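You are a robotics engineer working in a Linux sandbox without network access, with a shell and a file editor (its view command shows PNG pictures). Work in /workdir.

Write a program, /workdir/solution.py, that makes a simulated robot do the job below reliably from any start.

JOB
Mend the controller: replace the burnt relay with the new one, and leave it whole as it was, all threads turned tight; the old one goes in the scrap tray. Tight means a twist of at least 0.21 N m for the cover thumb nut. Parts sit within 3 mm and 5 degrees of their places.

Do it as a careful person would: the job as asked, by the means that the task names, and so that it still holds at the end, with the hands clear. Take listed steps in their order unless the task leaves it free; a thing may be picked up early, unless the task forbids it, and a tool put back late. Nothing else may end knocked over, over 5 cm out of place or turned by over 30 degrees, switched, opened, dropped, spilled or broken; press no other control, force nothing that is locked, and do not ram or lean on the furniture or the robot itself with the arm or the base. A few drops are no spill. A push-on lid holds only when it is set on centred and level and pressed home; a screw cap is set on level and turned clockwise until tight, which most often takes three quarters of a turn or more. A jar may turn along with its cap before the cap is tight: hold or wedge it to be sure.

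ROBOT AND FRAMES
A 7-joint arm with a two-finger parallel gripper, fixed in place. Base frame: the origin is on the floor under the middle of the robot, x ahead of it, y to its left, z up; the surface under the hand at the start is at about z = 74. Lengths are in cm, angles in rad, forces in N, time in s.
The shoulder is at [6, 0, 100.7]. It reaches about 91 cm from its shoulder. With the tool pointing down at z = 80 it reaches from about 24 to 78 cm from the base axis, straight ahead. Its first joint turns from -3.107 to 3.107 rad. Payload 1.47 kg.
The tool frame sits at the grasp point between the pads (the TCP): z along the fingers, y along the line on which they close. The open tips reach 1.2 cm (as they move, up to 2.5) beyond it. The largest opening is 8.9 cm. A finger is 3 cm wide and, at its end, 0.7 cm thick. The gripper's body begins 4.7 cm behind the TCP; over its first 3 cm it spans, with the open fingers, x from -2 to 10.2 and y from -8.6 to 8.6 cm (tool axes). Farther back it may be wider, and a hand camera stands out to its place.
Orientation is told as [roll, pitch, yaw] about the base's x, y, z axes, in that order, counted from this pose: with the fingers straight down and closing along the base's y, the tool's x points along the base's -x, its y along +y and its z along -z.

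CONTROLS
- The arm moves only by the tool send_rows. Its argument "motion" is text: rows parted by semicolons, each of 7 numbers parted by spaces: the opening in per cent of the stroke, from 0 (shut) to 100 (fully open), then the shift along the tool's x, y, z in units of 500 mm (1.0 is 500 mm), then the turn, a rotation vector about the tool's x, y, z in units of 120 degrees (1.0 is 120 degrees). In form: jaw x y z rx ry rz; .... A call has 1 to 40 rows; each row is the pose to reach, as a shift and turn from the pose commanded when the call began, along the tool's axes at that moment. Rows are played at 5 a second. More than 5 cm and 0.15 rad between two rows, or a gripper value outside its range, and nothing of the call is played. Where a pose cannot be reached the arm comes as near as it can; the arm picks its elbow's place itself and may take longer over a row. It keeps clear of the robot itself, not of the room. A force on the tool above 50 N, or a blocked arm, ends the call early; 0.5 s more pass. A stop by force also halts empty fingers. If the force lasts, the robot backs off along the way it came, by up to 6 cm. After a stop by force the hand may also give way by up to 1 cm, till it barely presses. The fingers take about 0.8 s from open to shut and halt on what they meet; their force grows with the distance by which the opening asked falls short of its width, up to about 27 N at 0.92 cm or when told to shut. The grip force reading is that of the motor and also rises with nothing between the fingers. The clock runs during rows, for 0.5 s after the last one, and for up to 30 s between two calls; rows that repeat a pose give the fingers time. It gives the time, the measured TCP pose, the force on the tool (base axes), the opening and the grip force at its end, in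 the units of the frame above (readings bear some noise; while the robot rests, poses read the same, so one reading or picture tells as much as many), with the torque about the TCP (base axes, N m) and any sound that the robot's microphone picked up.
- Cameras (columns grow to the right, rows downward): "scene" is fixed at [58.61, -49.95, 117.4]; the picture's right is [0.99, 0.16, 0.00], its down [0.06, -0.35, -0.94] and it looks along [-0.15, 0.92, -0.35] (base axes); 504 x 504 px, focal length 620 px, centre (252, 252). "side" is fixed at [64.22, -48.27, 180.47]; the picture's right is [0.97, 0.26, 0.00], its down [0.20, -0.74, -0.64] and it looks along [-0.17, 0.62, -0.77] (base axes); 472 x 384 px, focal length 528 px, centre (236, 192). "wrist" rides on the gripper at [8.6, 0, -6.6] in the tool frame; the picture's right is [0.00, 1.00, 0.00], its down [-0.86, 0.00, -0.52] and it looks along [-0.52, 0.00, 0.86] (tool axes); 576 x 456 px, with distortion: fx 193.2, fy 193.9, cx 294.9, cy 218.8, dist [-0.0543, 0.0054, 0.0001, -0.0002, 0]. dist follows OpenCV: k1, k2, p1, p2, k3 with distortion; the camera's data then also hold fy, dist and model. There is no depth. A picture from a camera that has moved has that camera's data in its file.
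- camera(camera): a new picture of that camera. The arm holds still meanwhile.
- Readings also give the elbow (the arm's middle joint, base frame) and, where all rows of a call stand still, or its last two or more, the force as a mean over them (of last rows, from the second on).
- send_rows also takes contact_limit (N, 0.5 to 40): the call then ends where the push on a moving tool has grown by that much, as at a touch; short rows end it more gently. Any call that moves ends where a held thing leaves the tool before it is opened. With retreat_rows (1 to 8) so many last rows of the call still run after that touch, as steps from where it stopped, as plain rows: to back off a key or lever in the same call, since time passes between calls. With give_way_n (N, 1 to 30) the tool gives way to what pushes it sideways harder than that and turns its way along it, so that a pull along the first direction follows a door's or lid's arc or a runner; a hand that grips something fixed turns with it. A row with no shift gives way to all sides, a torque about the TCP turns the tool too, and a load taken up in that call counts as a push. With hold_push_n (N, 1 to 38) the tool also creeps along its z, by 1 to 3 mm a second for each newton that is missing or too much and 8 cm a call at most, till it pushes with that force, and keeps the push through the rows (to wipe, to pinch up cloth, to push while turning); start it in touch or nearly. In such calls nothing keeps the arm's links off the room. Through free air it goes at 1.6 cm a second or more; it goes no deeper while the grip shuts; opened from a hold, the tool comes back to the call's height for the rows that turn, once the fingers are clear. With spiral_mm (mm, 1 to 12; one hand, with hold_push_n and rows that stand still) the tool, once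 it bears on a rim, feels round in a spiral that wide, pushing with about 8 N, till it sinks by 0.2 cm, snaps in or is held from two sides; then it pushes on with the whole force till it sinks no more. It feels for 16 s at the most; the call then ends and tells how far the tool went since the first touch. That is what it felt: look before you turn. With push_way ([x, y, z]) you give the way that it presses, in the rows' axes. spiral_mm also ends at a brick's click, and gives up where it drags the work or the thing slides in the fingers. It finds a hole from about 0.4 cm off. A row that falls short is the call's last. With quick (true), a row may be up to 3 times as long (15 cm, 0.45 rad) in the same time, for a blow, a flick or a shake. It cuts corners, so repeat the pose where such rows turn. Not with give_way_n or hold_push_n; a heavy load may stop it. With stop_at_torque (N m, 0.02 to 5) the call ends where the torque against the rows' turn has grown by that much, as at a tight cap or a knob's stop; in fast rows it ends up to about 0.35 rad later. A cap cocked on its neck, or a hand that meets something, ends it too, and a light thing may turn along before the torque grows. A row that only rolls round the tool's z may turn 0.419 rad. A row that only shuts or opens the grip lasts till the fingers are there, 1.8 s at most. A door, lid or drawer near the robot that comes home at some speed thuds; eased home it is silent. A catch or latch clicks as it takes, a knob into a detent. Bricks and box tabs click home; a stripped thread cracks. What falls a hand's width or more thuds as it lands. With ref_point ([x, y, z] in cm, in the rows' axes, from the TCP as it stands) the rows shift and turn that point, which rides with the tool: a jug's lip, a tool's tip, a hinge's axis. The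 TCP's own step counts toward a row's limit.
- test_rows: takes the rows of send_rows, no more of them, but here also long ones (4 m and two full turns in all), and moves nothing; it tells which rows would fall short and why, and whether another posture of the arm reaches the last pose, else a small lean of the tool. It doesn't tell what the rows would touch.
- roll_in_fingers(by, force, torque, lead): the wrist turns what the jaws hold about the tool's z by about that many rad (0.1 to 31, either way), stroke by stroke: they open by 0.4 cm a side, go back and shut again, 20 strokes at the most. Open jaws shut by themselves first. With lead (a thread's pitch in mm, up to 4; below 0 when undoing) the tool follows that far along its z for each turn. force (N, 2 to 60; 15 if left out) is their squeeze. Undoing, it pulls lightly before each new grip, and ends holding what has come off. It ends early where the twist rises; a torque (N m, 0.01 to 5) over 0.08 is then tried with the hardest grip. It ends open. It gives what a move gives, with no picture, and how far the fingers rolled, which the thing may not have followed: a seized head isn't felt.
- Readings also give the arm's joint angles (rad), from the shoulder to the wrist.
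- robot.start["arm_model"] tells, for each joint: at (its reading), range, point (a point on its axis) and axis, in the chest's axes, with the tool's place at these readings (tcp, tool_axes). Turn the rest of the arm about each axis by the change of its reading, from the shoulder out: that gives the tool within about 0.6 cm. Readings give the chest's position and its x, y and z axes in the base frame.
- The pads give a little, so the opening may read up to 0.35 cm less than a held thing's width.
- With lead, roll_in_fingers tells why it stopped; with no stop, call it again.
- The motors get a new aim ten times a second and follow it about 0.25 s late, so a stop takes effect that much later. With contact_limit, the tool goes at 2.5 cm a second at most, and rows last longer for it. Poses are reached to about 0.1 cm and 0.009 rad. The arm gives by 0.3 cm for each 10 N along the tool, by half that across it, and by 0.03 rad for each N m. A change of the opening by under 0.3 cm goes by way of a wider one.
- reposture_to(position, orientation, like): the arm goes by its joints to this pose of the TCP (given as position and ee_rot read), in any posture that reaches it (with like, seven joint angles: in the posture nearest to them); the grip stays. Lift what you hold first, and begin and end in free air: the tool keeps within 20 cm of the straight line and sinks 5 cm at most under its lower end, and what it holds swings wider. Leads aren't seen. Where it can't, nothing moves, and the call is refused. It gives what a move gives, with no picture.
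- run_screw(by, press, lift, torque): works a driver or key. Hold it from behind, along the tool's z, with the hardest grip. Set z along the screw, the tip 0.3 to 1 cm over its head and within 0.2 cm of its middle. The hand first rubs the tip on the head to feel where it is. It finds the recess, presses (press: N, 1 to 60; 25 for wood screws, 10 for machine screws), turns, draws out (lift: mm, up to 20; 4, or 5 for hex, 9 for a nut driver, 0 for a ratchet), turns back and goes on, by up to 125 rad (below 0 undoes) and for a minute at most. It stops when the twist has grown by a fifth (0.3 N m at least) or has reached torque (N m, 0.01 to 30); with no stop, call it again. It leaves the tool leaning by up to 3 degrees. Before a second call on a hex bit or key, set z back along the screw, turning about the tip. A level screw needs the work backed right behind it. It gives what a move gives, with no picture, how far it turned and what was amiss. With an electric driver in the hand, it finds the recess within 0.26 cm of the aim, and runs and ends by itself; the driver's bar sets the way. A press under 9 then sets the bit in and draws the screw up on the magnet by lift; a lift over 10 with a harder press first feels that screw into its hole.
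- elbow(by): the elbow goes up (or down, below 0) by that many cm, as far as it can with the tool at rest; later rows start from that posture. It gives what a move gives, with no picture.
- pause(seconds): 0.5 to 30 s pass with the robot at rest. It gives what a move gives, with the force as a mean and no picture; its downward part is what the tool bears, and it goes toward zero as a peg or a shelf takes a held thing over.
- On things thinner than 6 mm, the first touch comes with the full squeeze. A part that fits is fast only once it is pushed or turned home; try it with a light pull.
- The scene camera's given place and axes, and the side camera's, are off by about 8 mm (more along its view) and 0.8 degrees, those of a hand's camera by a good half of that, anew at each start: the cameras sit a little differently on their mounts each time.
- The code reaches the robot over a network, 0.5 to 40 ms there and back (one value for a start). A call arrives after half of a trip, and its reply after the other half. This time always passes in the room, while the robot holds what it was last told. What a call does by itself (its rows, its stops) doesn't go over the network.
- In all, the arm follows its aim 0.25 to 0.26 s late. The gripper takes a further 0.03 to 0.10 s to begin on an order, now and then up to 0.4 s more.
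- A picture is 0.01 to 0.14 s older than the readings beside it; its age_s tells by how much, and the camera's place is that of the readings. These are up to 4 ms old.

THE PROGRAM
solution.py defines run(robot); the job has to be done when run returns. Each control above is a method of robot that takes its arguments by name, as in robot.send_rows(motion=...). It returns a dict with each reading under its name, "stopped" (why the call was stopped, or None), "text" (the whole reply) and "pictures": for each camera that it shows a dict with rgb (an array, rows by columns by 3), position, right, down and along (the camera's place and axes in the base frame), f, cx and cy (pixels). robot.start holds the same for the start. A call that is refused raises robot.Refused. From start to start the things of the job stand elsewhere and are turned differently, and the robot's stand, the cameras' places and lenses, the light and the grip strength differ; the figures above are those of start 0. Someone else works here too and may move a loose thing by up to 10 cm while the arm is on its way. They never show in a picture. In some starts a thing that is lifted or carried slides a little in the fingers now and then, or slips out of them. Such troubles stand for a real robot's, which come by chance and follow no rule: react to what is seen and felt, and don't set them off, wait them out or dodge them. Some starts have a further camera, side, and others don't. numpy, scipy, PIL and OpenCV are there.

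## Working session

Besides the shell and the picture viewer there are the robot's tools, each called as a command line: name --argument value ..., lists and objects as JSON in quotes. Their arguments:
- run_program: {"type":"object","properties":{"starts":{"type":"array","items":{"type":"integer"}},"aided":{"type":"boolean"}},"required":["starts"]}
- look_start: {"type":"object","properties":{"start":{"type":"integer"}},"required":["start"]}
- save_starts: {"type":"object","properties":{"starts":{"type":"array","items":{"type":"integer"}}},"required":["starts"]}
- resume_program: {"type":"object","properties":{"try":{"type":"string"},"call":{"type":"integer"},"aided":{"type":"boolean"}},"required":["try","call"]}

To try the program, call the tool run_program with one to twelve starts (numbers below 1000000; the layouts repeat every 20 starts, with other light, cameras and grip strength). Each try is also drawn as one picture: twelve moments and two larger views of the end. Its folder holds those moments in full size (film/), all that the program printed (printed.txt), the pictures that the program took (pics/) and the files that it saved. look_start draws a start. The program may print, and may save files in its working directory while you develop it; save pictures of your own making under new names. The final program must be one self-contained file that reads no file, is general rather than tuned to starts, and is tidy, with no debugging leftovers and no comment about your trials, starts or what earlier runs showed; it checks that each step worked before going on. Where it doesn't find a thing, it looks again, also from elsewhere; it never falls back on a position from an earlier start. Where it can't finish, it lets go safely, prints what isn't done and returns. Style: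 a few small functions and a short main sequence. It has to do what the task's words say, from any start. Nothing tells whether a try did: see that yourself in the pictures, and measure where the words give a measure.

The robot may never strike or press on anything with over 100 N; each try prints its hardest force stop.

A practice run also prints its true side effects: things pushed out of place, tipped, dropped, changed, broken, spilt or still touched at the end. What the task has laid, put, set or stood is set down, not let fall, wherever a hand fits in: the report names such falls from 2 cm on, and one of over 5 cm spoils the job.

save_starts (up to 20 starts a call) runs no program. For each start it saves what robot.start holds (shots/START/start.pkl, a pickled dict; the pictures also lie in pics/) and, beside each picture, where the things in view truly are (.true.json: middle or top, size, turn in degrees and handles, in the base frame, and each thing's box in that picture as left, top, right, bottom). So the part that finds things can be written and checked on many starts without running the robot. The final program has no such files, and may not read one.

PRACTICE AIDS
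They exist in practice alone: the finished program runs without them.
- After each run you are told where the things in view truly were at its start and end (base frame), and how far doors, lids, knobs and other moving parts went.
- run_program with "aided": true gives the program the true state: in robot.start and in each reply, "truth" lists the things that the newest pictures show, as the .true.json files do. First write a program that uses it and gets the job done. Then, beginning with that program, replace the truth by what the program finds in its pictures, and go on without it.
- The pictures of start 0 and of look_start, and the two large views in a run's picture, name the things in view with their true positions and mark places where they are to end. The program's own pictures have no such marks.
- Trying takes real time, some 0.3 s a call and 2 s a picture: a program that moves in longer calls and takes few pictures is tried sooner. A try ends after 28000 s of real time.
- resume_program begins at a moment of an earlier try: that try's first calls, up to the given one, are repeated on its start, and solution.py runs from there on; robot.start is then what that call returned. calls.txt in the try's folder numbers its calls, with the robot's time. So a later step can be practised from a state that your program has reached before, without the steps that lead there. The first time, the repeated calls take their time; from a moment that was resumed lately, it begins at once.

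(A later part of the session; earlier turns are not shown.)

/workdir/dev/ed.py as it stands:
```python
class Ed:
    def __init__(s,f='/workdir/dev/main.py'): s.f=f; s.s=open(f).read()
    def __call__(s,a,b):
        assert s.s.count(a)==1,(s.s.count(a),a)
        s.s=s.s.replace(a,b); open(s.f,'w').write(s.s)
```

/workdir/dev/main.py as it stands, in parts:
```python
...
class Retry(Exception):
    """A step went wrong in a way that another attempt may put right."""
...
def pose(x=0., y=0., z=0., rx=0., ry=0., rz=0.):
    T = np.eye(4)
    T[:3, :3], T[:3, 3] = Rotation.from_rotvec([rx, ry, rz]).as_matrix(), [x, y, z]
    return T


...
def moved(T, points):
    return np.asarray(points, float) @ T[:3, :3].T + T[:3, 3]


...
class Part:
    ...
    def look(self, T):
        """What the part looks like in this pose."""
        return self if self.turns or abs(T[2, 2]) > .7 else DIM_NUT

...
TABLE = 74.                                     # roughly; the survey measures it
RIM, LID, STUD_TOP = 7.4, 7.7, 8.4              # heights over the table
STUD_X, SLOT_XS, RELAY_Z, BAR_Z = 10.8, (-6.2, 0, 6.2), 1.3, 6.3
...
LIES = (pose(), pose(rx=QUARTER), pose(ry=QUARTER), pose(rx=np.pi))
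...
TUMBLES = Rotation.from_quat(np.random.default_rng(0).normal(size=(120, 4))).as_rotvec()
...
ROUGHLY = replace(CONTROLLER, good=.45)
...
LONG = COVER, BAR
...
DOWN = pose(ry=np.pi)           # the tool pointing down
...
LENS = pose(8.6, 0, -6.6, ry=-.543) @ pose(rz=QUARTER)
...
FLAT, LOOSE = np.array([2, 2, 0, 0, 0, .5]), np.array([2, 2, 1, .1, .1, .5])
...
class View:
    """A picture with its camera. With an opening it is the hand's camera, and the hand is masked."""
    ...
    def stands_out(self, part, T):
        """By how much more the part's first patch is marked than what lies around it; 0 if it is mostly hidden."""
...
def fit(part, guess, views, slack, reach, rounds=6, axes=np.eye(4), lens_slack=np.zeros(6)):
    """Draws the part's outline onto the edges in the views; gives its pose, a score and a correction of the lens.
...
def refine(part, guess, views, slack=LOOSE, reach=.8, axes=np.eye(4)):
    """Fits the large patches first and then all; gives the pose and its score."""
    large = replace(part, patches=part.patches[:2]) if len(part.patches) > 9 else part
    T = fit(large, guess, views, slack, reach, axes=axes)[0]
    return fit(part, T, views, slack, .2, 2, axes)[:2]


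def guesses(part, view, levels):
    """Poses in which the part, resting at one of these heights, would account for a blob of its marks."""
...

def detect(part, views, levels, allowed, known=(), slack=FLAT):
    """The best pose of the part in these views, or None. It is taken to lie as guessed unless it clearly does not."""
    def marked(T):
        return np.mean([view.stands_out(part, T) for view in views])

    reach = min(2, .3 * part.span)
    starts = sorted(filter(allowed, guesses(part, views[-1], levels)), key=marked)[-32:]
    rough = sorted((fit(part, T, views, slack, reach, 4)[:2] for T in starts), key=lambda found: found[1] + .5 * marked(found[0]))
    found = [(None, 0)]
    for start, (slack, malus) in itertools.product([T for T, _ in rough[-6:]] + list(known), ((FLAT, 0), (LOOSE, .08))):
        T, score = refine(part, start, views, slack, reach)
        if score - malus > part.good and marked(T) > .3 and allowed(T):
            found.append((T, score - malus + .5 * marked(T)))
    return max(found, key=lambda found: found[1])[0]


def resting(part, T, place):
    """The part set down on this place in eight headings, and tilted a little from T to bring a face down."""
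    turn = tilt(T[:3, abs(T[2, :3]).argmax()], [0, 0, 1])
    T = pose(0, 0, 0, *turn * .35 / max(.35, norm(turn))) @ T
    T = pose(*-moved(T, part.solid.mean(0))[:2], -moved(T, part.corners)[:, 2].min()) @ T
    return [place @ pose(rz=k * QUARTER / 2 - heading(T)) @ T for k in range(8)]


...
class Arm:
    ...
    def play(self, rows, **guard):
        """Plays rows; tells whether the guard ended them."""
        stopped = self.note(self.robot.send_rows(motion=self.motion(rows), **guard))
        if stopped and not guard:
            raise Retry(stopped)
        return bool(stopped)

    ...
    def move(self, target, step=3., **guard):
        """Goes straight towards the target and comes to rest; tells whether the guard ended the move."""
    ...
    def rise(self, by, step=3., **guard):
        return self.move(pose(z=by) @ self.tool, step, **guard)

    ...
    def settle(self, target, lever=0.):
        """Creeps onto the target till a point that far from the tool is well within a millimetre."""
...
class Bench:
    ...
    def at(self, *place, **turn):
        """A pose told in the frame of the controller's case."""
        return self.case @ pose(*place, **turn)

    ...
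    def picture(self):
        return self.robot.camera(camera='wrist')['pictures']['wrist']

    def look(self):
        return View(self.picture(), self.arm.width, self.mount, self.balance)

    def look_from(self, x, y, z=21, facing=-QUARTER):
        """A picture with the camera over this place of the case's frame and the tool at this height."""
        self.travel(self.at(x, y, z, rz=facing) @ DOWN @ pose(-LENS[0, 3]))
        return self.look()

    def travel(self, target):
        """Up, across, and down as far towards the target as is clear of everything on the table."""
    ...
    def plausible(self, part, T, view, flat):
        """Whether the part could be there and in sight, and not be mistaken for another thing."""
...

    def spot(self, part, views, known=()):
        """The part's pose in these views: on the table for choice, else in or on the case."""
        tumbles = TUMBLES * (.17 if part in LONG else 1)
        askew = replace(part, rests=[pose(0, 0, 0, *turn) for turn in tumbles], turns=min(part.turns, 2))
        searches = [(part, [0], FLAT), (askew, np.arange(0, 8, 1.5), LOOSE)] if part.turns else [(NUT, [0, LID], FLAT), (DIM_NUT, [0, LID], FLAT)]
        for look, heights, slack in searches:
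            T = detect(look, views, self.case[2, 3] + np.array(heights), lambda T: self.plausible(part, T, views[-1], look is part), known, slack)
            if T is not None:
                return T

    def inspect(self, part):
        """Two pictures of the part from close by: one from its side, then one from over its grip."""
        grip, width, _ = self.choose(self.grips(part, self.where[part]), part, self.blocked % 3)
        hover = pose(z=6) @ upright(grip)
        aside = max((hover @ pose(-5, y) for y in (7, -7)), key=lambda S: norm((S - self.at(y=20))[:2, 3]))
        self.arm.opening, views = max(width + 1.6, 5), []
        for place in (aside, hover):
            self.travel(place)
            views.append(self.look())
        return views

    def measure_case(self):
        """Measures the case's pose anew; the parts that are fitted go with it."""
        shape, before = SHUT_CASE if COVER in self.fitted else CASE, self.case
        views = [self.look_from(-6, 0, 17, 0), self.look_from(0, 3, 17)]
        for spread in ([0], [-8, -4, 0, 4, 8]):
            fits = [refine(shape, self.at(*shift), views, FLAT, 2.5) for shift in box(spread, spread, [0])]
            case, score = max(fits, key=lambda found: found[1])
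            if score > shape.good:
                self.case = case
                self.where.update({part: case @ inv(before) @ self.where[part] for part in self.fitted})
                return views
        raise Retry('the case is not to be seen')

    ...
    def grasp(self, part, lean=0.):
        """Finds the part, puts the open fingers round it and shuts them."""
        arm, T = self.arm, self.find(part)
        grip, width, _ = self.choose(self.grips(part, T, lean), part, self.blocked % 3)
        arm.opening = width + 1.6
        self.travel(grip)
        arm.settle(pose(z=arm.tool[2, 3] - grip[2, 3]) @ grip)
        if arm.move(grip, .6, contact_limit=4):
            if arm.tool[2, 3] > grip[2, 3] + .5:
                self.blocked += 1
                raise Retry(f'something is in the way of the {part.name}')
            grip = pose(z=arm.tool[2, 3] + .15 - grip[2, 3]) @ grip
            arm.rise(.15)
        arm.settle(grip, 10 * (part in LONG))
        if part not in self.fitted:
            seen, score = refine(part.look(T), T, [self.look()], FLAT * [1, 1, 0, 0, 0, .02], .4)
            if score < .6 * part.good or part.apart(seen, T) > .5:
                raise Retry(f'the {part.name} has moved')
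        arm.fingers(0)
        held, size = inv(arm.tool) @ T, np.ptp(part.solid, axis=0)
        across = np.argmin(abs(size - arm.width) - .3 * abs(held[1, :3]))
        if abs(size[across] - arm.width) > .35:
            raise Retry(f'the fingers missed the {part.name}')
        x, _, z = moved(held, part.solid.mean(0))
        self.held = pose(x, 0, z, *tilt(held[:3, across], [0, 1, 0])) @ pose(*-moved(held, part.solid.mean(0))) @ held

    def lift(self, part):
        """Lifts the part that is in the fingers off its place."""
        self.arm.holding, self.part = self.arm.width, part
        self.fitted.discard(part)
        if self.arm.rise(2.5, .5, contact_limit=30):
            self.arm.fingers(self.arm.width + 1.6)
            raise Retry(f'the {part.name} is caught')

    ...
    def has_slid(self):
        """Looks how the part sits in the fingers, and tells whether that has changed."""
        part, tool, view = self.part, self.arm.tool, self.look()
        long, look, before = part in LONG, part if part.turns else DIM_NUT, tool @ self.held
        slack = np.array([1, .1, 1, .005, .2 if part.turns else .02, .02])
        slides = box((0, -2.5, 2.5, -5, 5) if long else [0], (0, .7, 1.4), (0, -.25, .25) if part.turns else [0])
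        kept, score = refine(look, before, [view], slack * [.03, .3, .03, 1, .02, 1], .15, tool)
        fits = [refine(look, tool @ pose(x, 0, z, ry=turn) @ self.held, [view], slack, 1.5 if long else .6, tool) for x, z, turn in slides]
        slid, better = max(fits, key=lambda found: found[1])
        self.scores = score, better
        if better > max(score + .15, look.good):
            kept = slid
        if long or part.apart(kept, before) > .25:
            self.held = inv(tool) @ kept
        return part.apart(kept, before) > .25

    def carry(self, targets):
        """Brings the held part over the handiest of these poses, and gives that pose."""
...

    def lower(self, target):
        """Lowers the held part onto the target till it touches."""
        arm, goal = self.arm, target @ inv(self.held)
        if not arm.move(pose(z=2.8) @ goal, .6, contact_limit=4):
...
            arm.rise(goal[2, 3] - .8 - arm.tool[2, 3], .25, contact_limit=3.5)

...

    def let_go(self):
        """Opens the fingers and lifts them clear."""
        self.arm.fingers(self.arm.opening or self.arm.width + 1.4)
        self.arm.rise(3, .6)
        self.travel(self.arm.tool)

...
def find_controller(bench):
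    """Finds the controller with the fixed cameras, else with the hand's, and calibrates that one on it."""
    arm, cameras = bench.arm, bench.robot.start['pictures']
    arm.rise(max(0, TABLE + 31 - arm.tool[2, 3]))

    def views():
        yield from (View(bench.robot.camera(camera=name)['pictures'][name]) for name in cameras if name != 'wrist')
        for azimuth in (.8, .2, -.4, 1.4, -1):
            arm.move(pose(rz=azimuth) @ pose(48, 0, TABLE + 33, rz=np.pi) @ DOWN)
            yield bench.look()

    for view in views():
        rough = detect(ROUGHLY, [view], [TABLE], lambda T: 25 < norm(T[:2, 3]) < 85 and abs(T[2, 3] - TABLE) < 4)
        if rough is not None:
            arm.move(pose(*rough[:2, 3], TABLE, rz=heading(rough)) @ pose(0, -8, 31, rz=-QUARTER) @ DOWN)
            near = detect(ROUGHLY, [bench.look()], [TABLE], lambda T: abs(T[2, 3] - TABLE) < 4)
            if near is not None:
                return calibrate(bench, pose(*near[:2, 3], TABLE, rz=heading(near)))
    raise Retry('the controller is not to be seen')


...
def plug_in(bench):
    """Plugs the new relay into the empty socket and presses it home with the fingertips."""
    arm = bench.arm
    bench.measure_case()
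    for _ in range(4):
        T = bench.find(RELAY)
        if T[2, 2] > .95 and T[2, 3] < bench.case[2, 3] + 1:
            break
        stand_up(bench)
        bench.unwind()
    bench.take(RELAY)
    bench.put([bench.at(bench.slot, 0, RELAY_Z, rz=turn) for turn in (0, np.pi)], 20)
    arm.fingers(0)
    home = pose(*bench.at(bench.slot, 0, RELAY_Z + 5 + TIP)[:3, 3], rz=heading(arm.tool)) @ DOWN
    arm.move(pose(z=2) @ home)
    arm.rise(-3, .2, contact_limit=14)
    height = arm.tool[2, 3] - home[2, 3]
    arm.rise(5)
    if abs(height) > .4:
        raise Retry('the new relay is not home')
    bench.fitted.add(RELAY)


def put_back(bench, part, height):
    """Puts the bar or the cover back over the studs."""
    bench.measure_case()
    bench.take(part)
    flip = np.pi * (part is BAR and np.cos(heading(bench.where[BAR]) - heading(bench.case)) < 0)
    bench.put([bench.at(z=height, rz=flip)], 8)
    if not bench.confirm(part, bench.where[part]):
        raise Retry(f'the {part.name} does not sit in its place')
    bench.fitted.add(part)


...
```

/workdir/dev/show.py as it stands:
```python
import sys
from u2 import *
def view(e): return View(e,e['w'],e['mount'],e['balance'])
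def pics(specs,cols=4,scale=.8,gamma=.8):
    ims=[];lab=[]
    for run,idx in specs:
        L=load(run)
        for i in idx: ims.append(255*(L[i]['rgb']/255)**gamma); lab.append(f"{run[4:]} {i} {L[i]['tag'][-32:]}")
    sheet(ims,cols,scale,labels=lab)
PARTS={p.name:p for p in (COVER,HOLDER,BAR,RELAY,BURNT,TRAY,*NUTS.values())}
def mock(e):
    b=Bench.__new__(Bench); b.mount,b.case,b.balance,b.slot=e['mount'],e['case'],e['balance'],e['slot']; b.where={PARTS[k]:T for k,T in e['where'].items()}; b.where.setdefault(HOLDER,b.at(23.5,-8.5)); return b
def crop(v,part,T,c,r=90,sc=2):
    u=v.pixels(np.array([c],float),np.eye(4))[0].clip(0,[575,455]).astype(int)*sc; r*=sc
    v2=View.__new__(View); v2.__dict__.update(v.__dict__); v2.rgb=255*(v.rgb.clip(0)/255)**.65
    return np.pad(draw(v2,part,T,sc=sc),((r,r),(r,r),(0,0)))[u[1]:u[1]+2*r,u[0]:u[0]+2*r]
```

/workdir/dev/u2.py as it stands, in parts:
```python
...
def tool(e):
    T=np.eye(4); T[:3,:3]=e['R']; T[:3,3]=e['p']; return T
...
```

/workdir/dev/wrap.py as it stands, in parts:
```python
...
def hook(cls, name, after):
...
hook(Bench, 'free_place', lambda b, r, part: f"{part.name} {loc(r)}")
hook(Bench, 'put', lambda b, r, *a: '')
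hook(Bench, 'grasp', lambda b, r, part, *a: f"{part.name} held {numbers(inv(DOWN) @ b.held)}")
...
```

```bash
cd /workdir/dev; export OMP_NUM_THREADS=1; python - <<'E'
from ed import Ed; sub=Ed()
def between(a,b,new):
    s=sub.s; i=s.index(a); j=s.index(b,i); sub(s[i:j],new)
between("def detect(","def resting(",'''def detect(part, views, levels, allowed, slack, known=()):
    """The part's best pose in these views, or None, and by how much its score is better than need be."""
    def marked(T):
        return np.mean([view.stands_out(part, T) for view in views])

    def best(fits, count):
        return sorted(fits, key=lambda found: found[1] + .5 * marked(found[0]))[-count:]

    reach = min(2, .3 * part.span)
    starts = best(((T, 0) for T in guesses(part, views[-1], levels) if allowed(T)), 32)
    rough = best((fit(part, T, views, slack, reach, 4)[:2] for T, _ in starts), 6)
    fits = (refine(part, T, views, slack, reach) for T in [T for T, _ in rough] + list(known))
    found = best(((T, score - part.good) for T, score in fits if score > part.good and marked(T) > .3 and allowed(T)), 1)
    return found[0] if found else (None, -1)


''')
between("    def spot(self","    def inspect(self",'''    def spot(self, part, views, known=()):
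        """The part's pose in these views, or None. It is taken to lie flat unless it clearly does not."""
        def search(look, heights, slack, known):
            levels = self.case[2, 3] + np.array(heights)
            return detect(look, views, levels, lambda T: self.plausible(part, T, views[-1], look is part), slack, known)

        flat, margin = search(part, [0] if part.turns else [0, LID], FLAT, [T for T in known if abs(T[2, :3]).max() > .9999])
        if margin > .1:
            return flat
        if part.turns:
            rests = [pose(0, 0, 0, *turn * (1 if part.rests[1:] else .17)) for turn in TUMBLES]
            askew, better = search(replace(part, rests=rests, turns=min(part.turns, 2)), np.arange(0, 8, 1.5), LOOSE, known)
        else:
            askew, better = search(DIM_NUT, [0, LID], FLAT, []) if flat is None else (None, -1)
        return askew if better > margin + .1 else flat

''')
sub("rough = detect(ROUGHLY, [view], [TABLE], lambda T: 25 < norm(T[:2, 3]) < 85 and abs(T[2, 3] - TABLE) < 4)","rough = detect(ROUGHLY, [view], [TABLE], in_reach, LOOSE)[0]")
sub("near = detect(ROUGHLY, [bench.look()], [TABLE], lambda T: abs(T[2, 3] - TABLE) < 4)","near = detect(ROUGHLY, [bench.look()], [TABLE], in_reach, LOOSE)[0]")
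sub("    for view in views():\n","    def in_reach(T):\n        return 25 < norm(T[:2, 3]) < 85 and abs(T[2, 3] - TABLE) < 4\n\n    for view in views():\n")
sub('''    def look(self):
        return View(self.picture(), self.arm.width, self.mount, self.balance)
''','''    def look(self, place=None):
        """A view of the hand's camera: from here, or from as near to this pose of the tool as is well in reach."""
        if place is not None:
            self.travel(pose(*place[:2, 3] * min(0, 71 / norm(place[:2, 3]) - 1)) @ place)
        return View(self.picture(), self.arm.width, self.mount, self.balance)
''')
sub('''        self.travel(self.at(x, y, z, rz=facing) @ DOWN @ pose(-LENS[0, 3]))
        return self.look()
''','''        return self.look(self.at(x, y, z, rz=facing) @ DOWN @ pose(-LENS[0, 3]))
''')
between("        self.arm.opening, views = max(","    def measure_case",'''        self.arm.opening = max(width + 1.6, 5)
        return [self.look(aside), self.look(hover)]

''')
between("        held, size = inv(arm.tool) @ T, np.ptp","    def lift(self",'''        least = width if T[2, 2] > .98 else np.ptp(part.solid, axis=0).min()
        if arm.width < least - .35 or arm.width > width + (.35 if T[2, 2] > .98 else 1.3):
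            raise Retry(f'the fingers missed the {part.name}')
        self.held = inv(arm.tool) @ T
        x, y, z = moved(self.held, part.solid.mean(0))
        self.held[1, 3] -= y
        if part.look(T) is DIM_NUT:     # the fingers have turned it square to themselves
            self.held = pose(x, 0, z) @ LIES[1 if arm.width < 2 else 2] @ pose(z=-.7)

''')
sub("slack = np.array([1, .1, 1, .005, .2 if part.turns else .02, .02])","slack = np.array([1, .1, 1, .005, .2, .02] if part.turns else [.01, .1, 1, .005, .005, .005])")
between("    def lower(self","    def let_go(self",'''    def lower(self, target, beyond=.8):
        """Lowers the held part onto the target till it touches; gives how far above the target it then is."""
        arm, goal = self.arm, target @ inv(self.held)
        if not arm.move(pose(z=2.8) @ goal, .6, contact_limit=4):
            arm.settle(pose(z=2.8) @ goal, 10 * (self.part in LONG))
            arm.rise(goal[2, 3] - beyond - arm.tool[2, 3], .25, contact_limit=3.5)
        return (arm.tool - goal)[2, 3]

    def release(self, target):
        self.where[self.part] = target
        self.let_go()
        self.part = None

    def put(self, targets):
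        """Sets the held part down by touch, in the handiest of these poses."""
        for _ in range(3):
            target = self.carry(targets)
            if self.lower(target, 2) < 2:
                return self.release(target)
            self.arm.rise(3, .5)
        raise Retry(f'the {self.part.name} does not go down')

    def seat(self, targets, push):
        """Lowers the held part into its seat, and feels for the way in if it is held up."""
        for _ in range(4):
            target = self.carry(targets)
            if self.lower(target) < .3:
                return self.release(target)
            if not self.has_slid():
                self.arm.play(np.zeros((3, 6)), hold_push_n=push, spiral_mm=4)
                if (self.arm.tool @ self.held - target)[2, 3] < .45 or 'snap' in self.arm.text:
                    return self.release(target)
            self.arm.rise(3, .5)
        raise Retry(f'the {self.part.name} does not go into its seat')

''')
sub("bench.put([bench.at(bench.slot, 0, RELAY_Z, rz=turn)","bench.seat([bench.at(bench.slot, 0, RELAY_Z, rz=turn)")
sub("bench.put([bench.at(z=height, rz=flip)], 8)","bench.seat([bench.at(z=height, rz=flip)], 8)")
sub=Ed('wrap.py'); sub("hook(Bench, 'put', lambda b, r, *a: '')","hook(Bench, 'lower', lambda b, r, *a: round(r, 2))")
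E
cat u1.py; python u8.py - 3 $(for s in 0 2 3 4 5 7 8 9 13 18; do echo 013_start$s; done) 014_start8 014_start18
```

```text
import pickle,time,json,glob,sys
import numpy as np
from main import *
np.set_printoptions(precision=2,suppress=True)
for s in range(20):
    st=pickle.load(open(f'/workdir/shots/{s}/start.pkl','rb'))
    tr=[t for f in glob.glob(f'/workdir/shots/{s}/pics/*.true.json') for t in json.load(open(f))['things'] if t['name']=='controller cover'][0]
    out=[]
    for name,p in st['pictures'].items():
        if name=='wrist': continue
        t0=time.time()
        T=detect(CONTROLLER,[View(p)],[TABLE],lambda T: 25 < norm(T[:2, 3]) < 85 and abs(T[2, 3] - TABLE) < 4)
        out.append((name,None if T is None else ((T[:3,3]-tr['centre']+[0,0,8.7]).round(1).tolist(),round(float(np.degrees(heading(T))-tr['yaw']),1)),round(time.time()-t0,1)))
    print(s,tr['centre'],tr['yaw'],st['position'],out)
cover 8 err 0.15 score [0.94 0.95] out [0.85 0.88] t 0.6
keeper bar 13 err 0.1 score [0.7  0.79] out [0.69 0.72] t 0.4
new relay 31 err 0.16 score [0.67 0.79] out [0.44 0.66] t 2.5
burnt relay 3 err 0.54 score [0.55 0.6 ] out [0.7  0.79] t 12.5
   BAD burnt relay ['start8[51] 6.8', 'start18[50] 0.8']
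scrap tray 36 err 0.52 score [0.76 0.87] out [0.5  0.67] t 4.0
right thumb nut 14 err 0.17 score [0.64 0.69] out [0.62 0.79] t 0.7
   BAD right thumb nut ['start8[14, 15] None']
left thumb nut 9 err 0.15 score [0.64 0.67] out [0.76 0.81] t 0.7
```

```bash
cd /workdir/dev; ls; wc -l main.py; sed -n 1,420p main.py
```

```text
a.py
b.py
e1.py
e2.py
e3.py
e4.py
e5.py
e6.py
e7.py
ed.py
inhand.py
lg.py
lib0.py
lib1.py
lib2.py
main.py
main_v1.py
main_v2.py
mk.sh
mont.py
mounts.pkl
show.py
t1.py
t2.py
t3.py
t4.py
t5.py
u1.py
u2.py
u3.py
u4.py
u5.py
u6.py
u7.py
u8.py
v1.py
vis.py
wrap.py
1044 main.py
"""Mends the kiln controller: opens it, swaps the burnt relay for the new one and closes it again.

Lengths are in cm and angles in rad; poses are 4 x 4 matrices. A part's own frame has its origin under
its middle, x along its long side and z up. Parts are found by fitting their outlines to pictures.
"""
import itertools
from dataclasses import dataclass, replace
from functools import cached_property

import cv2
import numpy as np
from numpy.linalg import inv, norm
from scipy.spatial.transform import Rotation


class Retry(Exception):
    """A step went wrong in a way that another attempt may put right."""


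# ---------------------------------------------------------------- geometry

def pose(x=0., y=0., z=0., rx=0., ry=0., rz=0.):
    T = np.eye(4)
    T[:3, :3], T[:3, 3] = Rotation.from_rotvec([rx, ry, rz]).as_matrix(), [x, y, z]
    return T


def numbers(T):
    """The shift and the rotation vector of a pose."""
    return np.r_[T[:3, 3], Rotation.from_matrix(T[:3, :3]).as_rotvec()]


def moved(T, points):
    return np.asarray(points, float) @ T[:3, :3].T + T[:3, 3]


def turned(T, by):
    """The pose turned on the spot; the turn is told in the base's axes."""
    return pose(*T[:3, 3]) @ by @ pose(*-T[:3, 3]) @ T


def heading(T):
    return np.arctan2(-T[0, 1], T[1, 1])


def azimuth(T):
    return np.arctan2(T[1, 3], T[0, 3])


def tilt(axis, onto):
    """The least turn that lays an axis along another, either way round, as a rotation vector."""
    return Rotation.align_vectors(onto, axis * np.copysign(1, axis @ onto))[0].as_rotvec()


def wrap(angle):
    return (angle + np.pi) % (2 * np.pi) - np.pi


def box(xs, ys, zs):
    return np.array(list(itertools.product(xs, ys, zs)), float)


def disc(radius, z):
    return np.array([[radius * np.cos(a), radius * np.sin(a), z] for a in np.arange(16) * np.pi / 8])


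def behind(block, eye, points):
    """Which points a block, given by its corners, hides from the eye."""
    t = (np.array([block.min(0) + .02, block.max(0) - .02])[:, None] - eye) / (points - eye + 1e-9)
    enter, leave = t.min(0).max(1), t.max(0).min(1)
    return (enter < leave) & (enter < 1) & (leave > 0)


def gaps(block, points):
    """How far points are from a block."""
    return norm(np.maximum(block.min(0) - points, points - block.max(0)).clip(0), axis=1)


# ---------------------------------------------------------------- the parts and the hand

@dataclass(eq=False)
class Part:
    name: str
    patches: list               # (corners, colour) of convex patches; the search starts from the first
    solid: np.ndarray           # the block that is gripped, and that hides what is behind it
    marks: callable = None      # gives the pixels of a view that look like the first patch
    rests: tuple = (np.eye(4),)  # the ways in which it can lie
    turns: int = 1              # how many headings to try; 0 for a round part
    lit: bool = False           # its upper face stands out as pale
    good: float = .6            # the score from which a fit is believed

    @cached_property
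    def corners(self):
        return np.concatenate([self.solid] + [corners for corners, _ in self.patches])

    @cached_property
    def span(self):
        return np.ptp(self.corners, axis=0).max()

    def look(self, T):
        """What the part looks like in this pose."""
        return self if self.turns or abs(T[2, 2]) > .7 else DIM_NUT

    def apart(self, A, B):
        """The farthest that a point of the part is from itself in the two poses."""
        points = self.corners if self.turns else self.solid * [0, 0, 1]
        return norm(moved(A, points) - moved(B, points), axis=1).max()


QUARTER = np.pi / 2
R, G, B, BROWN = np.eye(4)                      # a picture's channels; a colour is how they rise into a patch
RED, YELLOW, BLUE, ORANGE, PALE, DARK, SOOTY = R - G, G - B, B - R, .2 * R + 1.2 * (G - B), G, -G, -R
TABLE = 74.                                     # roughly; the survey measures it
RIM, LID, STUD_TOP = 7.4, 7.7, 8.4              # heights over the table
STUD_X, SLOT_XS, RELAY_Z, BAR_Z = 10.8, (-6.2, 0, 6.2), 1.3, 6.3


def hues(low, high):
    return lambda view: cv2.morphologyEx(np.uint8((view.hue > low) & (view.hue < high)), cv2.MORPH_OPEN, np.ones((2, 2)))


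def dark_spots(pixels):
    def marks(view):
        around = cv2.morphologyEx(view.rgb.min(2), cv2.MORPH_CLOSE, np.ones((pixels, pixels)))
        return (view.rgb.max(2) < .6 * around) & (view.channels @ BROWN < 15)
    return marks


def cover_patches(bottom, top):
    slots = [(box([x - .2, x + .2], [3, 6.6], [top]), -RED) for x in np.arange(-5, 6) * 1.2]
    return [(box([-6, 6], [-6.5, -3.1], [top]), YELLOW), (box([-13, 13], [-8, 8], [bottom, top]), RED)] + slots


HANDLE, SHELL = box([-3.5, 3.5], [-.8, .8], [.3, 2.7]), box([-13, 13], [-8, 8], [0, RIM])
BODY, STRIP = box([-1.37, 1.37], [-1.67, 1.67], [.83, 4.97]), box([-11.9, 11.9], [-1.1, 1.1], [0, .8])
LABELS = [(box([-1.3, 1.3], [y], [2.7, 4.6]), PALE) for y in (-1.67, 1.67)]
PINS = [(box([x - .28, x + .28], [y], [0, .8]), YELLOW) for x in (-.7, .7) for y in (-.85, .85)]
HOLES = [(disc(.43, .8) + [x, 0, 0], .6 * B - R) for x in (-STUD_X, STUD_X)]
LIES = (pose(), pose(rx=QUARTER), pose(ry=QUARTER), pose(rx=np.pi))
BLOCK = box([-3, 3], [-3, 3], [0, 2.2])
TUMBLES = Rotation.from_quat(np.random.default_rng(0).normal(size=(120, 4))).as_rotvec()
TUB = np.r_[box([-5.97, 5.97], [-4.5, 4.5], [0, 3]), box([-5.5, 5.5], [-4.97, 4.97], [0, 3])]
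BORE, KNURL = (disc(.34, 1.4), DARK), (np.r_[disc(1.38, 0), disc(1.38, 1.4)], SOOTY)

CONTROLLER = Part('controller', cover_patches(0, LID), HANDLE + [0, 0, RIM], hues(45, 70), turns=2)
ROUGHLY = replace(CONTROLLER, good=.45)
CASE = Part('case', [(SHELL, RED)], SHELL * .01)
SHUT_CASE = Part('case', [(SHELL * [1, 1, LID / RIM], RED)], SHELL * .01)
COVER = Part('cover', cover_patches(0, .3), HANDLE, hues(45, 70), turns=2)
BAR = Part('keeper bar', [(STRIP, ORANGE)] + HOLES, STRIP, hues(12, 38), good=.55)
RELAY = Part('new relay', [(BODY, BLUE)] + LABELS + PINS, BODY, hues(200, 245), LIES, 8, lit=True, good=.55)
BURNT = Part('burnt relay', [(BODY, BROWN + .4 * R - .7 * G)] + PINS, BODY, lambda view: view.channels @ BROWN > 15, LIES[:3], 8, good=.42)
TRAY = Part('scrap tray', [(TUB, YELLOW)], TUB * .01, hues(41, 70), turns=8)
HOLDER = Part('wooden holder', [(BLOCK, R - B)], BLOCK, hues(20, 42), turns=1, good=.5)
STUD = Part('stud', [(disc(.21, 0), B)], disc(.1, -1), turns=0)
NUT = Part('nut', [BORE, (disc(1.32, 1.4), PALE)], box([-1.4, 1.4], [-1.4, 1.4], [0, 1.4]), dark_spots(17), turns=0, good=.5)
DIM_NUT = Part('nut on its edge, or in the fingers', [KNURL], disc(.1, .7), dark_spots(41), LIES[1:2], 4, good=.5)
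NUTS = {side: replace(NUT, name=f'{word} thumb nut') for side, word in ((1, 'right'), (-1, 'left'))}
LONG = COVER, BAR

WALLS = [box([-13, 13], [y], [0, RIM]) for y in (-8, 8)] + [box([x], [-8, 8], [0, RIM]) for x in (-13, 13)]
BACKDROP = [box([-32, 32], [11.5 + .4 * z, 40], [0, z + 5]) for z in range(0, 25, 5)]  # kept free for the leaflet
PARKING = {NUTS[1]: (-3, -14), NUTS[-1]: (-11, -14), COVER: (-30, 0), BAR: (-32, -13.5), RELAY: (7, -15), BURNT: (7, -15)}
LOOKOUTS = [(-27, 3), (0, -8), (26, 3), (0, 3), (36, -8), (-36, -8), (16, -8), (-16, -8)]

DOWN = pose(ry=np.pi)           # the tool pointing down
TIP = 2.47                      # from the tool's origin to the fingertips
LENS = pose(8.6, 0, -6.6, ry=-.543) @ pose(rz=QUARTER)
STROKE, PITCH = 2.5, .1         # how far the wrist turns each way on a nut, and the thread's pitch
LEAN = .96                      # of the hand that takes a lying relay to stand it up
FLAT, LOOSE = np.array([2, 2, 0, 0, 0, .5]), np.array([2, 2, 1, .1, .1, .5])


def upright(tool):
    return pose(*tool[:3, 3], rz=heading(tool)) @ DOWN


def hand_points(opening):
    """Points all over the hand, in the tool's frame."""
    half = opening / 2
    fingers = [box([-1.5, 0, 1.5], [-y, y], [z]) for y, z in ((half + .7, TIP), (half + 1.1, .5), (half + 2.5, -1.5), (half + 4, -4))]
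    return np.concatenate(fingers + [box(np.linspace(-2, 10, 9), np.linspace(-4.5, 4.5, 7), [-4.7, -8]),
                                     box([-4.5, 0, 4.5], [-4.5, 0, 4.5], [-10, -14, -18, -22])])


# ---------------------------------------------------------------- seeing

class View:
    """A picture with its camera. With an opening it is the hand's camera, and the hand is masked."""

    def __init__(self, picture, opening=None, mount=np.eye(4), balance=1.):
        self.given = np.eye(4)
        self.given[:3] = np.transpose([picture[key] for key in ('right', 'down', 'along', 'position')])
        self.pose = self.given @ mount
        self.focal, self.centre = np.array([picture['f'], picture.get('fy', picture['f'])]), np.array([picture['cx'], picture['cy']])
        self.dist = np.array(picture.get('dist', np.zeros(5)), float)
        self.rgb = cv2.GaussianBlur(np.float32(picture['rgb'] * balance), (0, 0), .6)
        hue, saturation, value = cv2.split(cv2.cvtColor(self.rgb, cv2.COLOR_RGB2HSV))
        self.hue = hue * (saturation > .3) * (saturation * value > 10)
        warm, dull = cv2.split(-np.diff(np.log(self.rgb + 3)))
        brown = (170 * dull - 25).clip(0, 50) * (warm > .45 * dull) * (warm < 2 * dull) * (warm + dull < 1.1)
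        self.channels, self.masks = np.dstack([self.rgb, cv2.GaussianBlur(brown, (0, 0), 1)]), {}
        self.clear = np.pad(np.ones(np.subtract(self.rgb.shape[:2], 6), np.uint8), 3)
        if opening is not None:
            self.mask_hand(opening / 2)

    def mask_hand(self, half):
        self.clear[int(self.centre[1] + .76 * self.focal[1]):] = 0
        tip = TIP + .15 - .06 * half ** 2
        finger = np.r_[box([-1.6, 1.6], [half + .25, half + 1], [tip]), box([-1.6, 1.6], [half + .25, half + 1.6], [tip - 4])]
        link = np.r_[box([-2, 2], [half + .6, half + 2.8], [tip - 4]), box([-2, 2], [2, half + 4.5], [-5])]
        for corners, side in itertools.product((finger, link), (1, -1)):
            uv = self.pixels(corners * [1, side, 1], self.given @ inv(LENS))
            cv2.fillConvexPoly(self.clear, cv2.convexHull(np.int32(uv.round())), 0)

    def rays(self, points, T):
        q = moved(inv(self.pose) @ T, points)
        return q[:, :2] / np.maximum(q[:, 2:], .05)

    def pixels(self, points, T):
        xy = self.rays(points, T)
        r = np.minimum((xy ** 2).sum(1, keepdims=True), 5)
        k1, k2, p1, p2, k3 = self.dist
        bent = xy * (1 + k1 * r + k2 * r ** 2 + k3 * r ** 3 + 2 * xy @ [[p2], [p1]]) + r * [p2, p1]
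        return bent * self.focal + self.centre

    def on_level(self, uv, z):
        """Where the rays through these pixels meet the height z."""
        xy = cv2.undistortPoints(((uv - self.centre) / self.focal)[:, None], np.eye(3), self.dist)[:, 0]
        rays = np.c_[xy, np.ones(len(xy))] @ self.pose[:3, :3].T
        return self.pose[:3, 3] + rays * (z - self.pose[2, 3]) / np.minimum(rays[:, 2:], -1e-3)

    def colours(self, points, T):
        """The colours at these points of the frame T, and which of the points are in sight."""
        uv = self.pixels(points, T)[None]
        return sample(self.rgb, uv)[0], sample(self.clear, uv)[0] > 0


    def mask(self, part):
        """The pixels that look like the part's first patch."""
        if part.marks not in self.masks:
            self.masks[part.marks] = np.uint8(part.marks(self)) & self.clear
        return self.masks[part.marks]

    def stands_out(self, part, T):
        """By how much more the part's first patch is marked than what lies around it; 0 if it is mostly hidden."""
        hull = cv2.convexHull(np.int32(self.pixels(part.patches[0][0], T).round().clip(-999, 999)))
        left, top = (hull.min((0, 1)) - 5).clip(0, np.subtract(self.clear.shape[::-1], 1))
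        right, bottom = (hull.max((0, 1)) + 6).clip(1)
        clear, mask = self.clear[top:bottom, left:right], self.mask(part)[top:bottom, left:right]
        inside = cv2.fillConvexPoly(0 * clear, hull - np.int32([left, top]), 1) & clear
        around = cv2.dilate(inside, np.ones((11, 11))) & clear & ~inside
        return (inside.sum() > (.4 if part.span > 10 else .75) * cv2.contourArea(hull)) * (cv2.mean(mask, inside)[0] - cv2.mean(mask, around)[0])

    def outline(self, part, T):
        """The points of the patches' outlines that are in sight, their pixels, inward normals and colours."""
        top = part.solid[np.argsort(moved(T, part.solid)[:, 2])[4:]]
        points, sides, inks = [], [], []
        for corners, ink in part.patches + [(top, PALE)] * part.lit:
            flat = np.float32(self.rays(corners, T) * self.focal)
            ring = cv2.convexHull(flat, returnPoints=False)[:, 0]
            if points and cv2.contourArea(flat[ring]) < .7 * cv2.arcLength(flat[ring], True):
                continue
            side = corners[np.roll(ring, -1)] - corners[ring]
            count = np.ceil(12 * norm(side, axis=1) / (norm(side, axis=1).sum() + .01) ** .5 + 1e-6).astype(int)
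            which = np.repeat(np.arange(len(ring)), count)
            share = (np.arange(len(which)) - (count.cumsum() - count)[which] + .5) / count[which]
            points.append(corners[ring][which] + share[:, None] * side[which])
            sides.append(side[which])
            inks += [ink] * len(which)
        points = np.concatenate(points)
        uv = self.pixels(points, T)
        along = self.pixels(points + 1e-3 * np.concatenate(sides), T) - uv
        normals = along[:, ::-1] * [-1, 1] / (norm(along, axis=1, keepdims=True) + 1e-12)
        seen = (sample(self.clear, uv[None])[0] > 0) & ~behind(part.solid, moved(inv(T), self.pose[:3, 3]), points)
        return points[seen], uv[seen], normals[seen], np.float32(inks)[seen]

    def edges(self, uv, normals, inks, reach):
        """How many pixels along each normal the colour sets in, and how clearly, from 0 to 1."""
        steps = np.arange(-reach - 2, reach + 2.1, .5)
        line = sample(self.channels, uv[:, None] + steps[:, None] * normals[:, None])
        rise, toned = (((v[:, 4:] - v[:, :-4]) * inks[:, None]).sum(2).clip(0) for v in (line, 16 * np.sqrt(line + 4)))
        steps, inner = steps[2:-2], toned[:, 1:-1]
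        peaks = inner * (inner >= toned[:, :-2]) * (inner > toned[:, 2:])
        best = (np.sqrt(peaks) * np.exp(-(steps[1:-1] / reach) ** 2)).argmax(1)
        near = rise ** 3 * (abs(steps - steps[best + 1, None]) < 1.6) + 1e-9
        return near @ steps / near.sum(1), (peaks[np.arange(len(uv)), best] / 15).clip(0, 1)


def sample(image, uv):
    return cv2.remap(image, np.float32(uv.clip(-9, 9999)), None, cv2.INTER_LINEAR)


def fit(part, guess, views, slack, reach, rounds=6, axes=np.eye(4), lens_slack=np.zeros(6)):
    """Draws the part's outline onto the edges in the views; gives its pose, a score and a correction of the lens.

    The slack tells how far the pose may be off along and about the axes; the reach, how far off edges are sought.
    """
    frame = pose(*guess[:3, 3] - axes[:3, 3]) @ axes
    sigma, p = np.r_[slack, lens_slack], np.zeros(12)
    free = np.flatnonzero(sigma)
    nudges, prior = 1e-4 * np.eye(12)[free], sigma[free] ** -2.

    def placed(p, view=None):
        T = frame @ pose(*p[:6]) @ inv(frame) @ guess
        return view.pose @ inv(view.pose @ pose(*p[6:])) @ T if view and lens_slack.any() else T

    for k in range(rounds):
        rows = []
        for view in views:
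            points, uv, normals, inks = view.outline(part, placed(p, view))
            if len(points) < 8:
                return guess, 0., np.eye(4)
            pixels = max(2, round(reach * .6 ** k * view.focal[0] / norm(guess[:3, 3] - view.pose[:3, 3])))
            slopes = [((view.pixels(points, placed(p + nudge, view)) - uv) * normals).sum(1) / 1e-4 for nudge in nudges]
            rows.append([*view.edges(uv, normals, inks, pixels), *slopes])
        gap, weight, *slopes = np.hstack(rows)
        J, step = np.transpose(slopes), np.zeros(len(free))
        for width in (pixels, pixels / 2, pixels / 4):
            w = weight / (1 + ((gap - J @ step) / width) ** 2) ** 2
            step = np.linalg.solve(J.T * w @ J + np.diag(prior), J.T * w @ gap - prior * p[free])
        p[free] += step
    return placed(p), np.mean(weight * np.exp(-(gap - J @ step) ** 2 / 2)), pose(*p[6:])


def refine(part, guess, views, slack=LOOSE, reach=.8, axes=np.eye(4)):
    """Fits the large patches first and then all; gives the pose and its score."""
    large = replace(part, patches=part.patches[:2]) if len(part.patches) > 9 else part
    T = fit(large, guess, views, slack, reach, axes=axes)[0]
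    return fit(part, T, views, slack, .2, 2, axes)[:2]


def guesses(part, view, levels):
    """Poses in which the part, resting at one of these heights, would account for a blob of its marks."""
    mark = part.patches[0][0]
    size, borders = np.ptp(mark, axis=0).max(), cv2.findContours(view.mask(part), cv2.RETR_LIST, cv2.CHAIN_APPROX_NONE)[0]
    for level, rest in itertools.product(levels, part.rests):
        rest = pose(z=level - moved(rest, part.corners)[:, 2].min()) @ rest
        middle = moved(rest, mark.mean(0))
        for blob in (border[:, 0] for border in borders if len(border) > min(24, 5 * size)):
            (x, y), sides, angle = cv2.minAreaRect(np.float32(view.on_level(blob, middle[2])[:, :2]))
            for turn in np.linspace(0, 360, max(1, part.turns), endpoint=False) if .4 < max(sides) / size < 1.9 else ():
                yield pose(x, y, rz=np.radians(angle + 90 * (sides[1] > sides[0]) + turn)) @ pose(*-middle[:2]) @ rest


def detect(part, views, levels, allowed, slack, known=()):
    """The part's best pose in these views, or None, and by how much its score is better than need be."""
    def marked(T):
        return np.mean([view.stands_out(part, T) for view in views])

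    def best(fits, count):
        return sorted(fits, key=lambda found: found[1] + .5 * marked(found[0]))[-count:]

    reach = min(2, .3 * part.span)
    starts = best(((T, 0) for T in guesses(part, views[-1], levels) if allowed(T)), 32)
    rough = best((fit(part, T, views, slack, reach, 4)[:2] for T, _ in starts), 6)
    fits = (refine(part, T, views, slack, reach) for T in [T for T, _ in rough] + list(known))
    found = best(((T, score - part.good) for T, score in fits if score > part.good and marked(T) > .3 and allowed(T)), 1)
    return found[0] if found else (None, -1)


def resting(part, T, place):
    """The part set down on this place in eight headings, and tilted a little from T to bring a face down."""
    turn = tilt(T[:3, abs(T[2, :3]).argmax()], [0, 0, 1])
    T = pose(0, 0, 0, *turn * .35 / max(.35, norm(turn))) @ T
    T = pose(*-moved(T, part.solid.mean(0))[:2], -moved(T, part.corners)[:, 2].min()) @ T
    return [place @ pose(rz=k * QUARTER / 2 - heading(T)) @ T for k in range(8)]


# ---------------------------------------------------------------- moving

class Arm:
    def __init__(self, robot):
        self.robot, self.holding = robot, 0     # the width of what is held
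        self.twist = 0.                         # the wrist's angle when the hand stands upright and faces outwards
        self.note(robot.start)
        self.opening = self.width

    def note(self, reply):
        self.tool = pose(*reply['position'], *Rotation.from_euler('xyz', reply['ee_rot']).as_rotvec()) @ DOWN
        self.width, self.joints, self.text = reply['gripper_width'], reply['joint angles'], reply['text']
        self.wrist = self.joints[6]
        if self.tool[2, 2] < -.95:
            self.twist = self.wrist - azimuth(self.tool) + heading(self.tool)
        if self.holding and (self.width < self.holding - .45 or 'left the tool' in self.text):
            self.holding = 0
            raise Retry('it slipped out of the fingers')
        return reply['stopped']

    def motion(self, rows):
        """The text for rows of six numbers, each relative to the pose at which they begin."""
        scale = np.repeat([50, np.radians(120)], 3)
        return '; '.join(' '.join(f'{x:.6f}' for x in [min(100, self.opening / .089), *row / scale]) for row in np.array(rows))

    def play(self, rows, **guard):
        """Plays rows; tells whether the guard ended them."""
        stopped = self.note(self.robot.send_rows(motion=self.motion(rows), **guard))
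        if stopped and not guard:
            raise Retry(stopped)
        return bool(stopped)

    def fingers(self, opening):
        self.opening, self.holding = opening, 0
        self.play(np.zeros((2, 6)))

    def turn_to(self, target):
        """The turn about the vertical that keeps the wrist off its stops, and the upright wrist's angle after it."""
        now, wrist = (wrap(self.twist + azimuth(T) - heading(T)) for T in (self.tool, target))
        return wrap(azimuth(target) - azimuth(self.tool)) + now - wrist, wrist

    def path(self, target, step, angle=.14):
        """Poses from here to the target. A leaning hand stands upright while it makes a wide turn."""
        turn = self.turn_to(target)[0]
        stops = [np.r_[T[:3, 3], heading(self.tool) + by, numbers(inv(upright(T)) @ T)[3:]] for T, by in ((self.tool, 0), (target, turn))]
        if abs(turn) > .3:
            stops[1:1] = [stop * [1, 1, 1, 1, 0, 0, 0] for stop in stops if norm(stop[4:]) > .2]
        legs = [np.linspace(a, b, int(max(norm((b - a)[:3]) / step, norm((b - a)[3:], 1) / angle)) + 2)[1:] for a, b in zip(stops, stops[1:])]
        return [pose(*p[:3], rz=p[3]) @ DOWN @ pose(0, 0, 0, *p[4:]) for p in np.concatenate([stops[:1]] + legs)]

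    def move(self, target, step=3., **guard):
```

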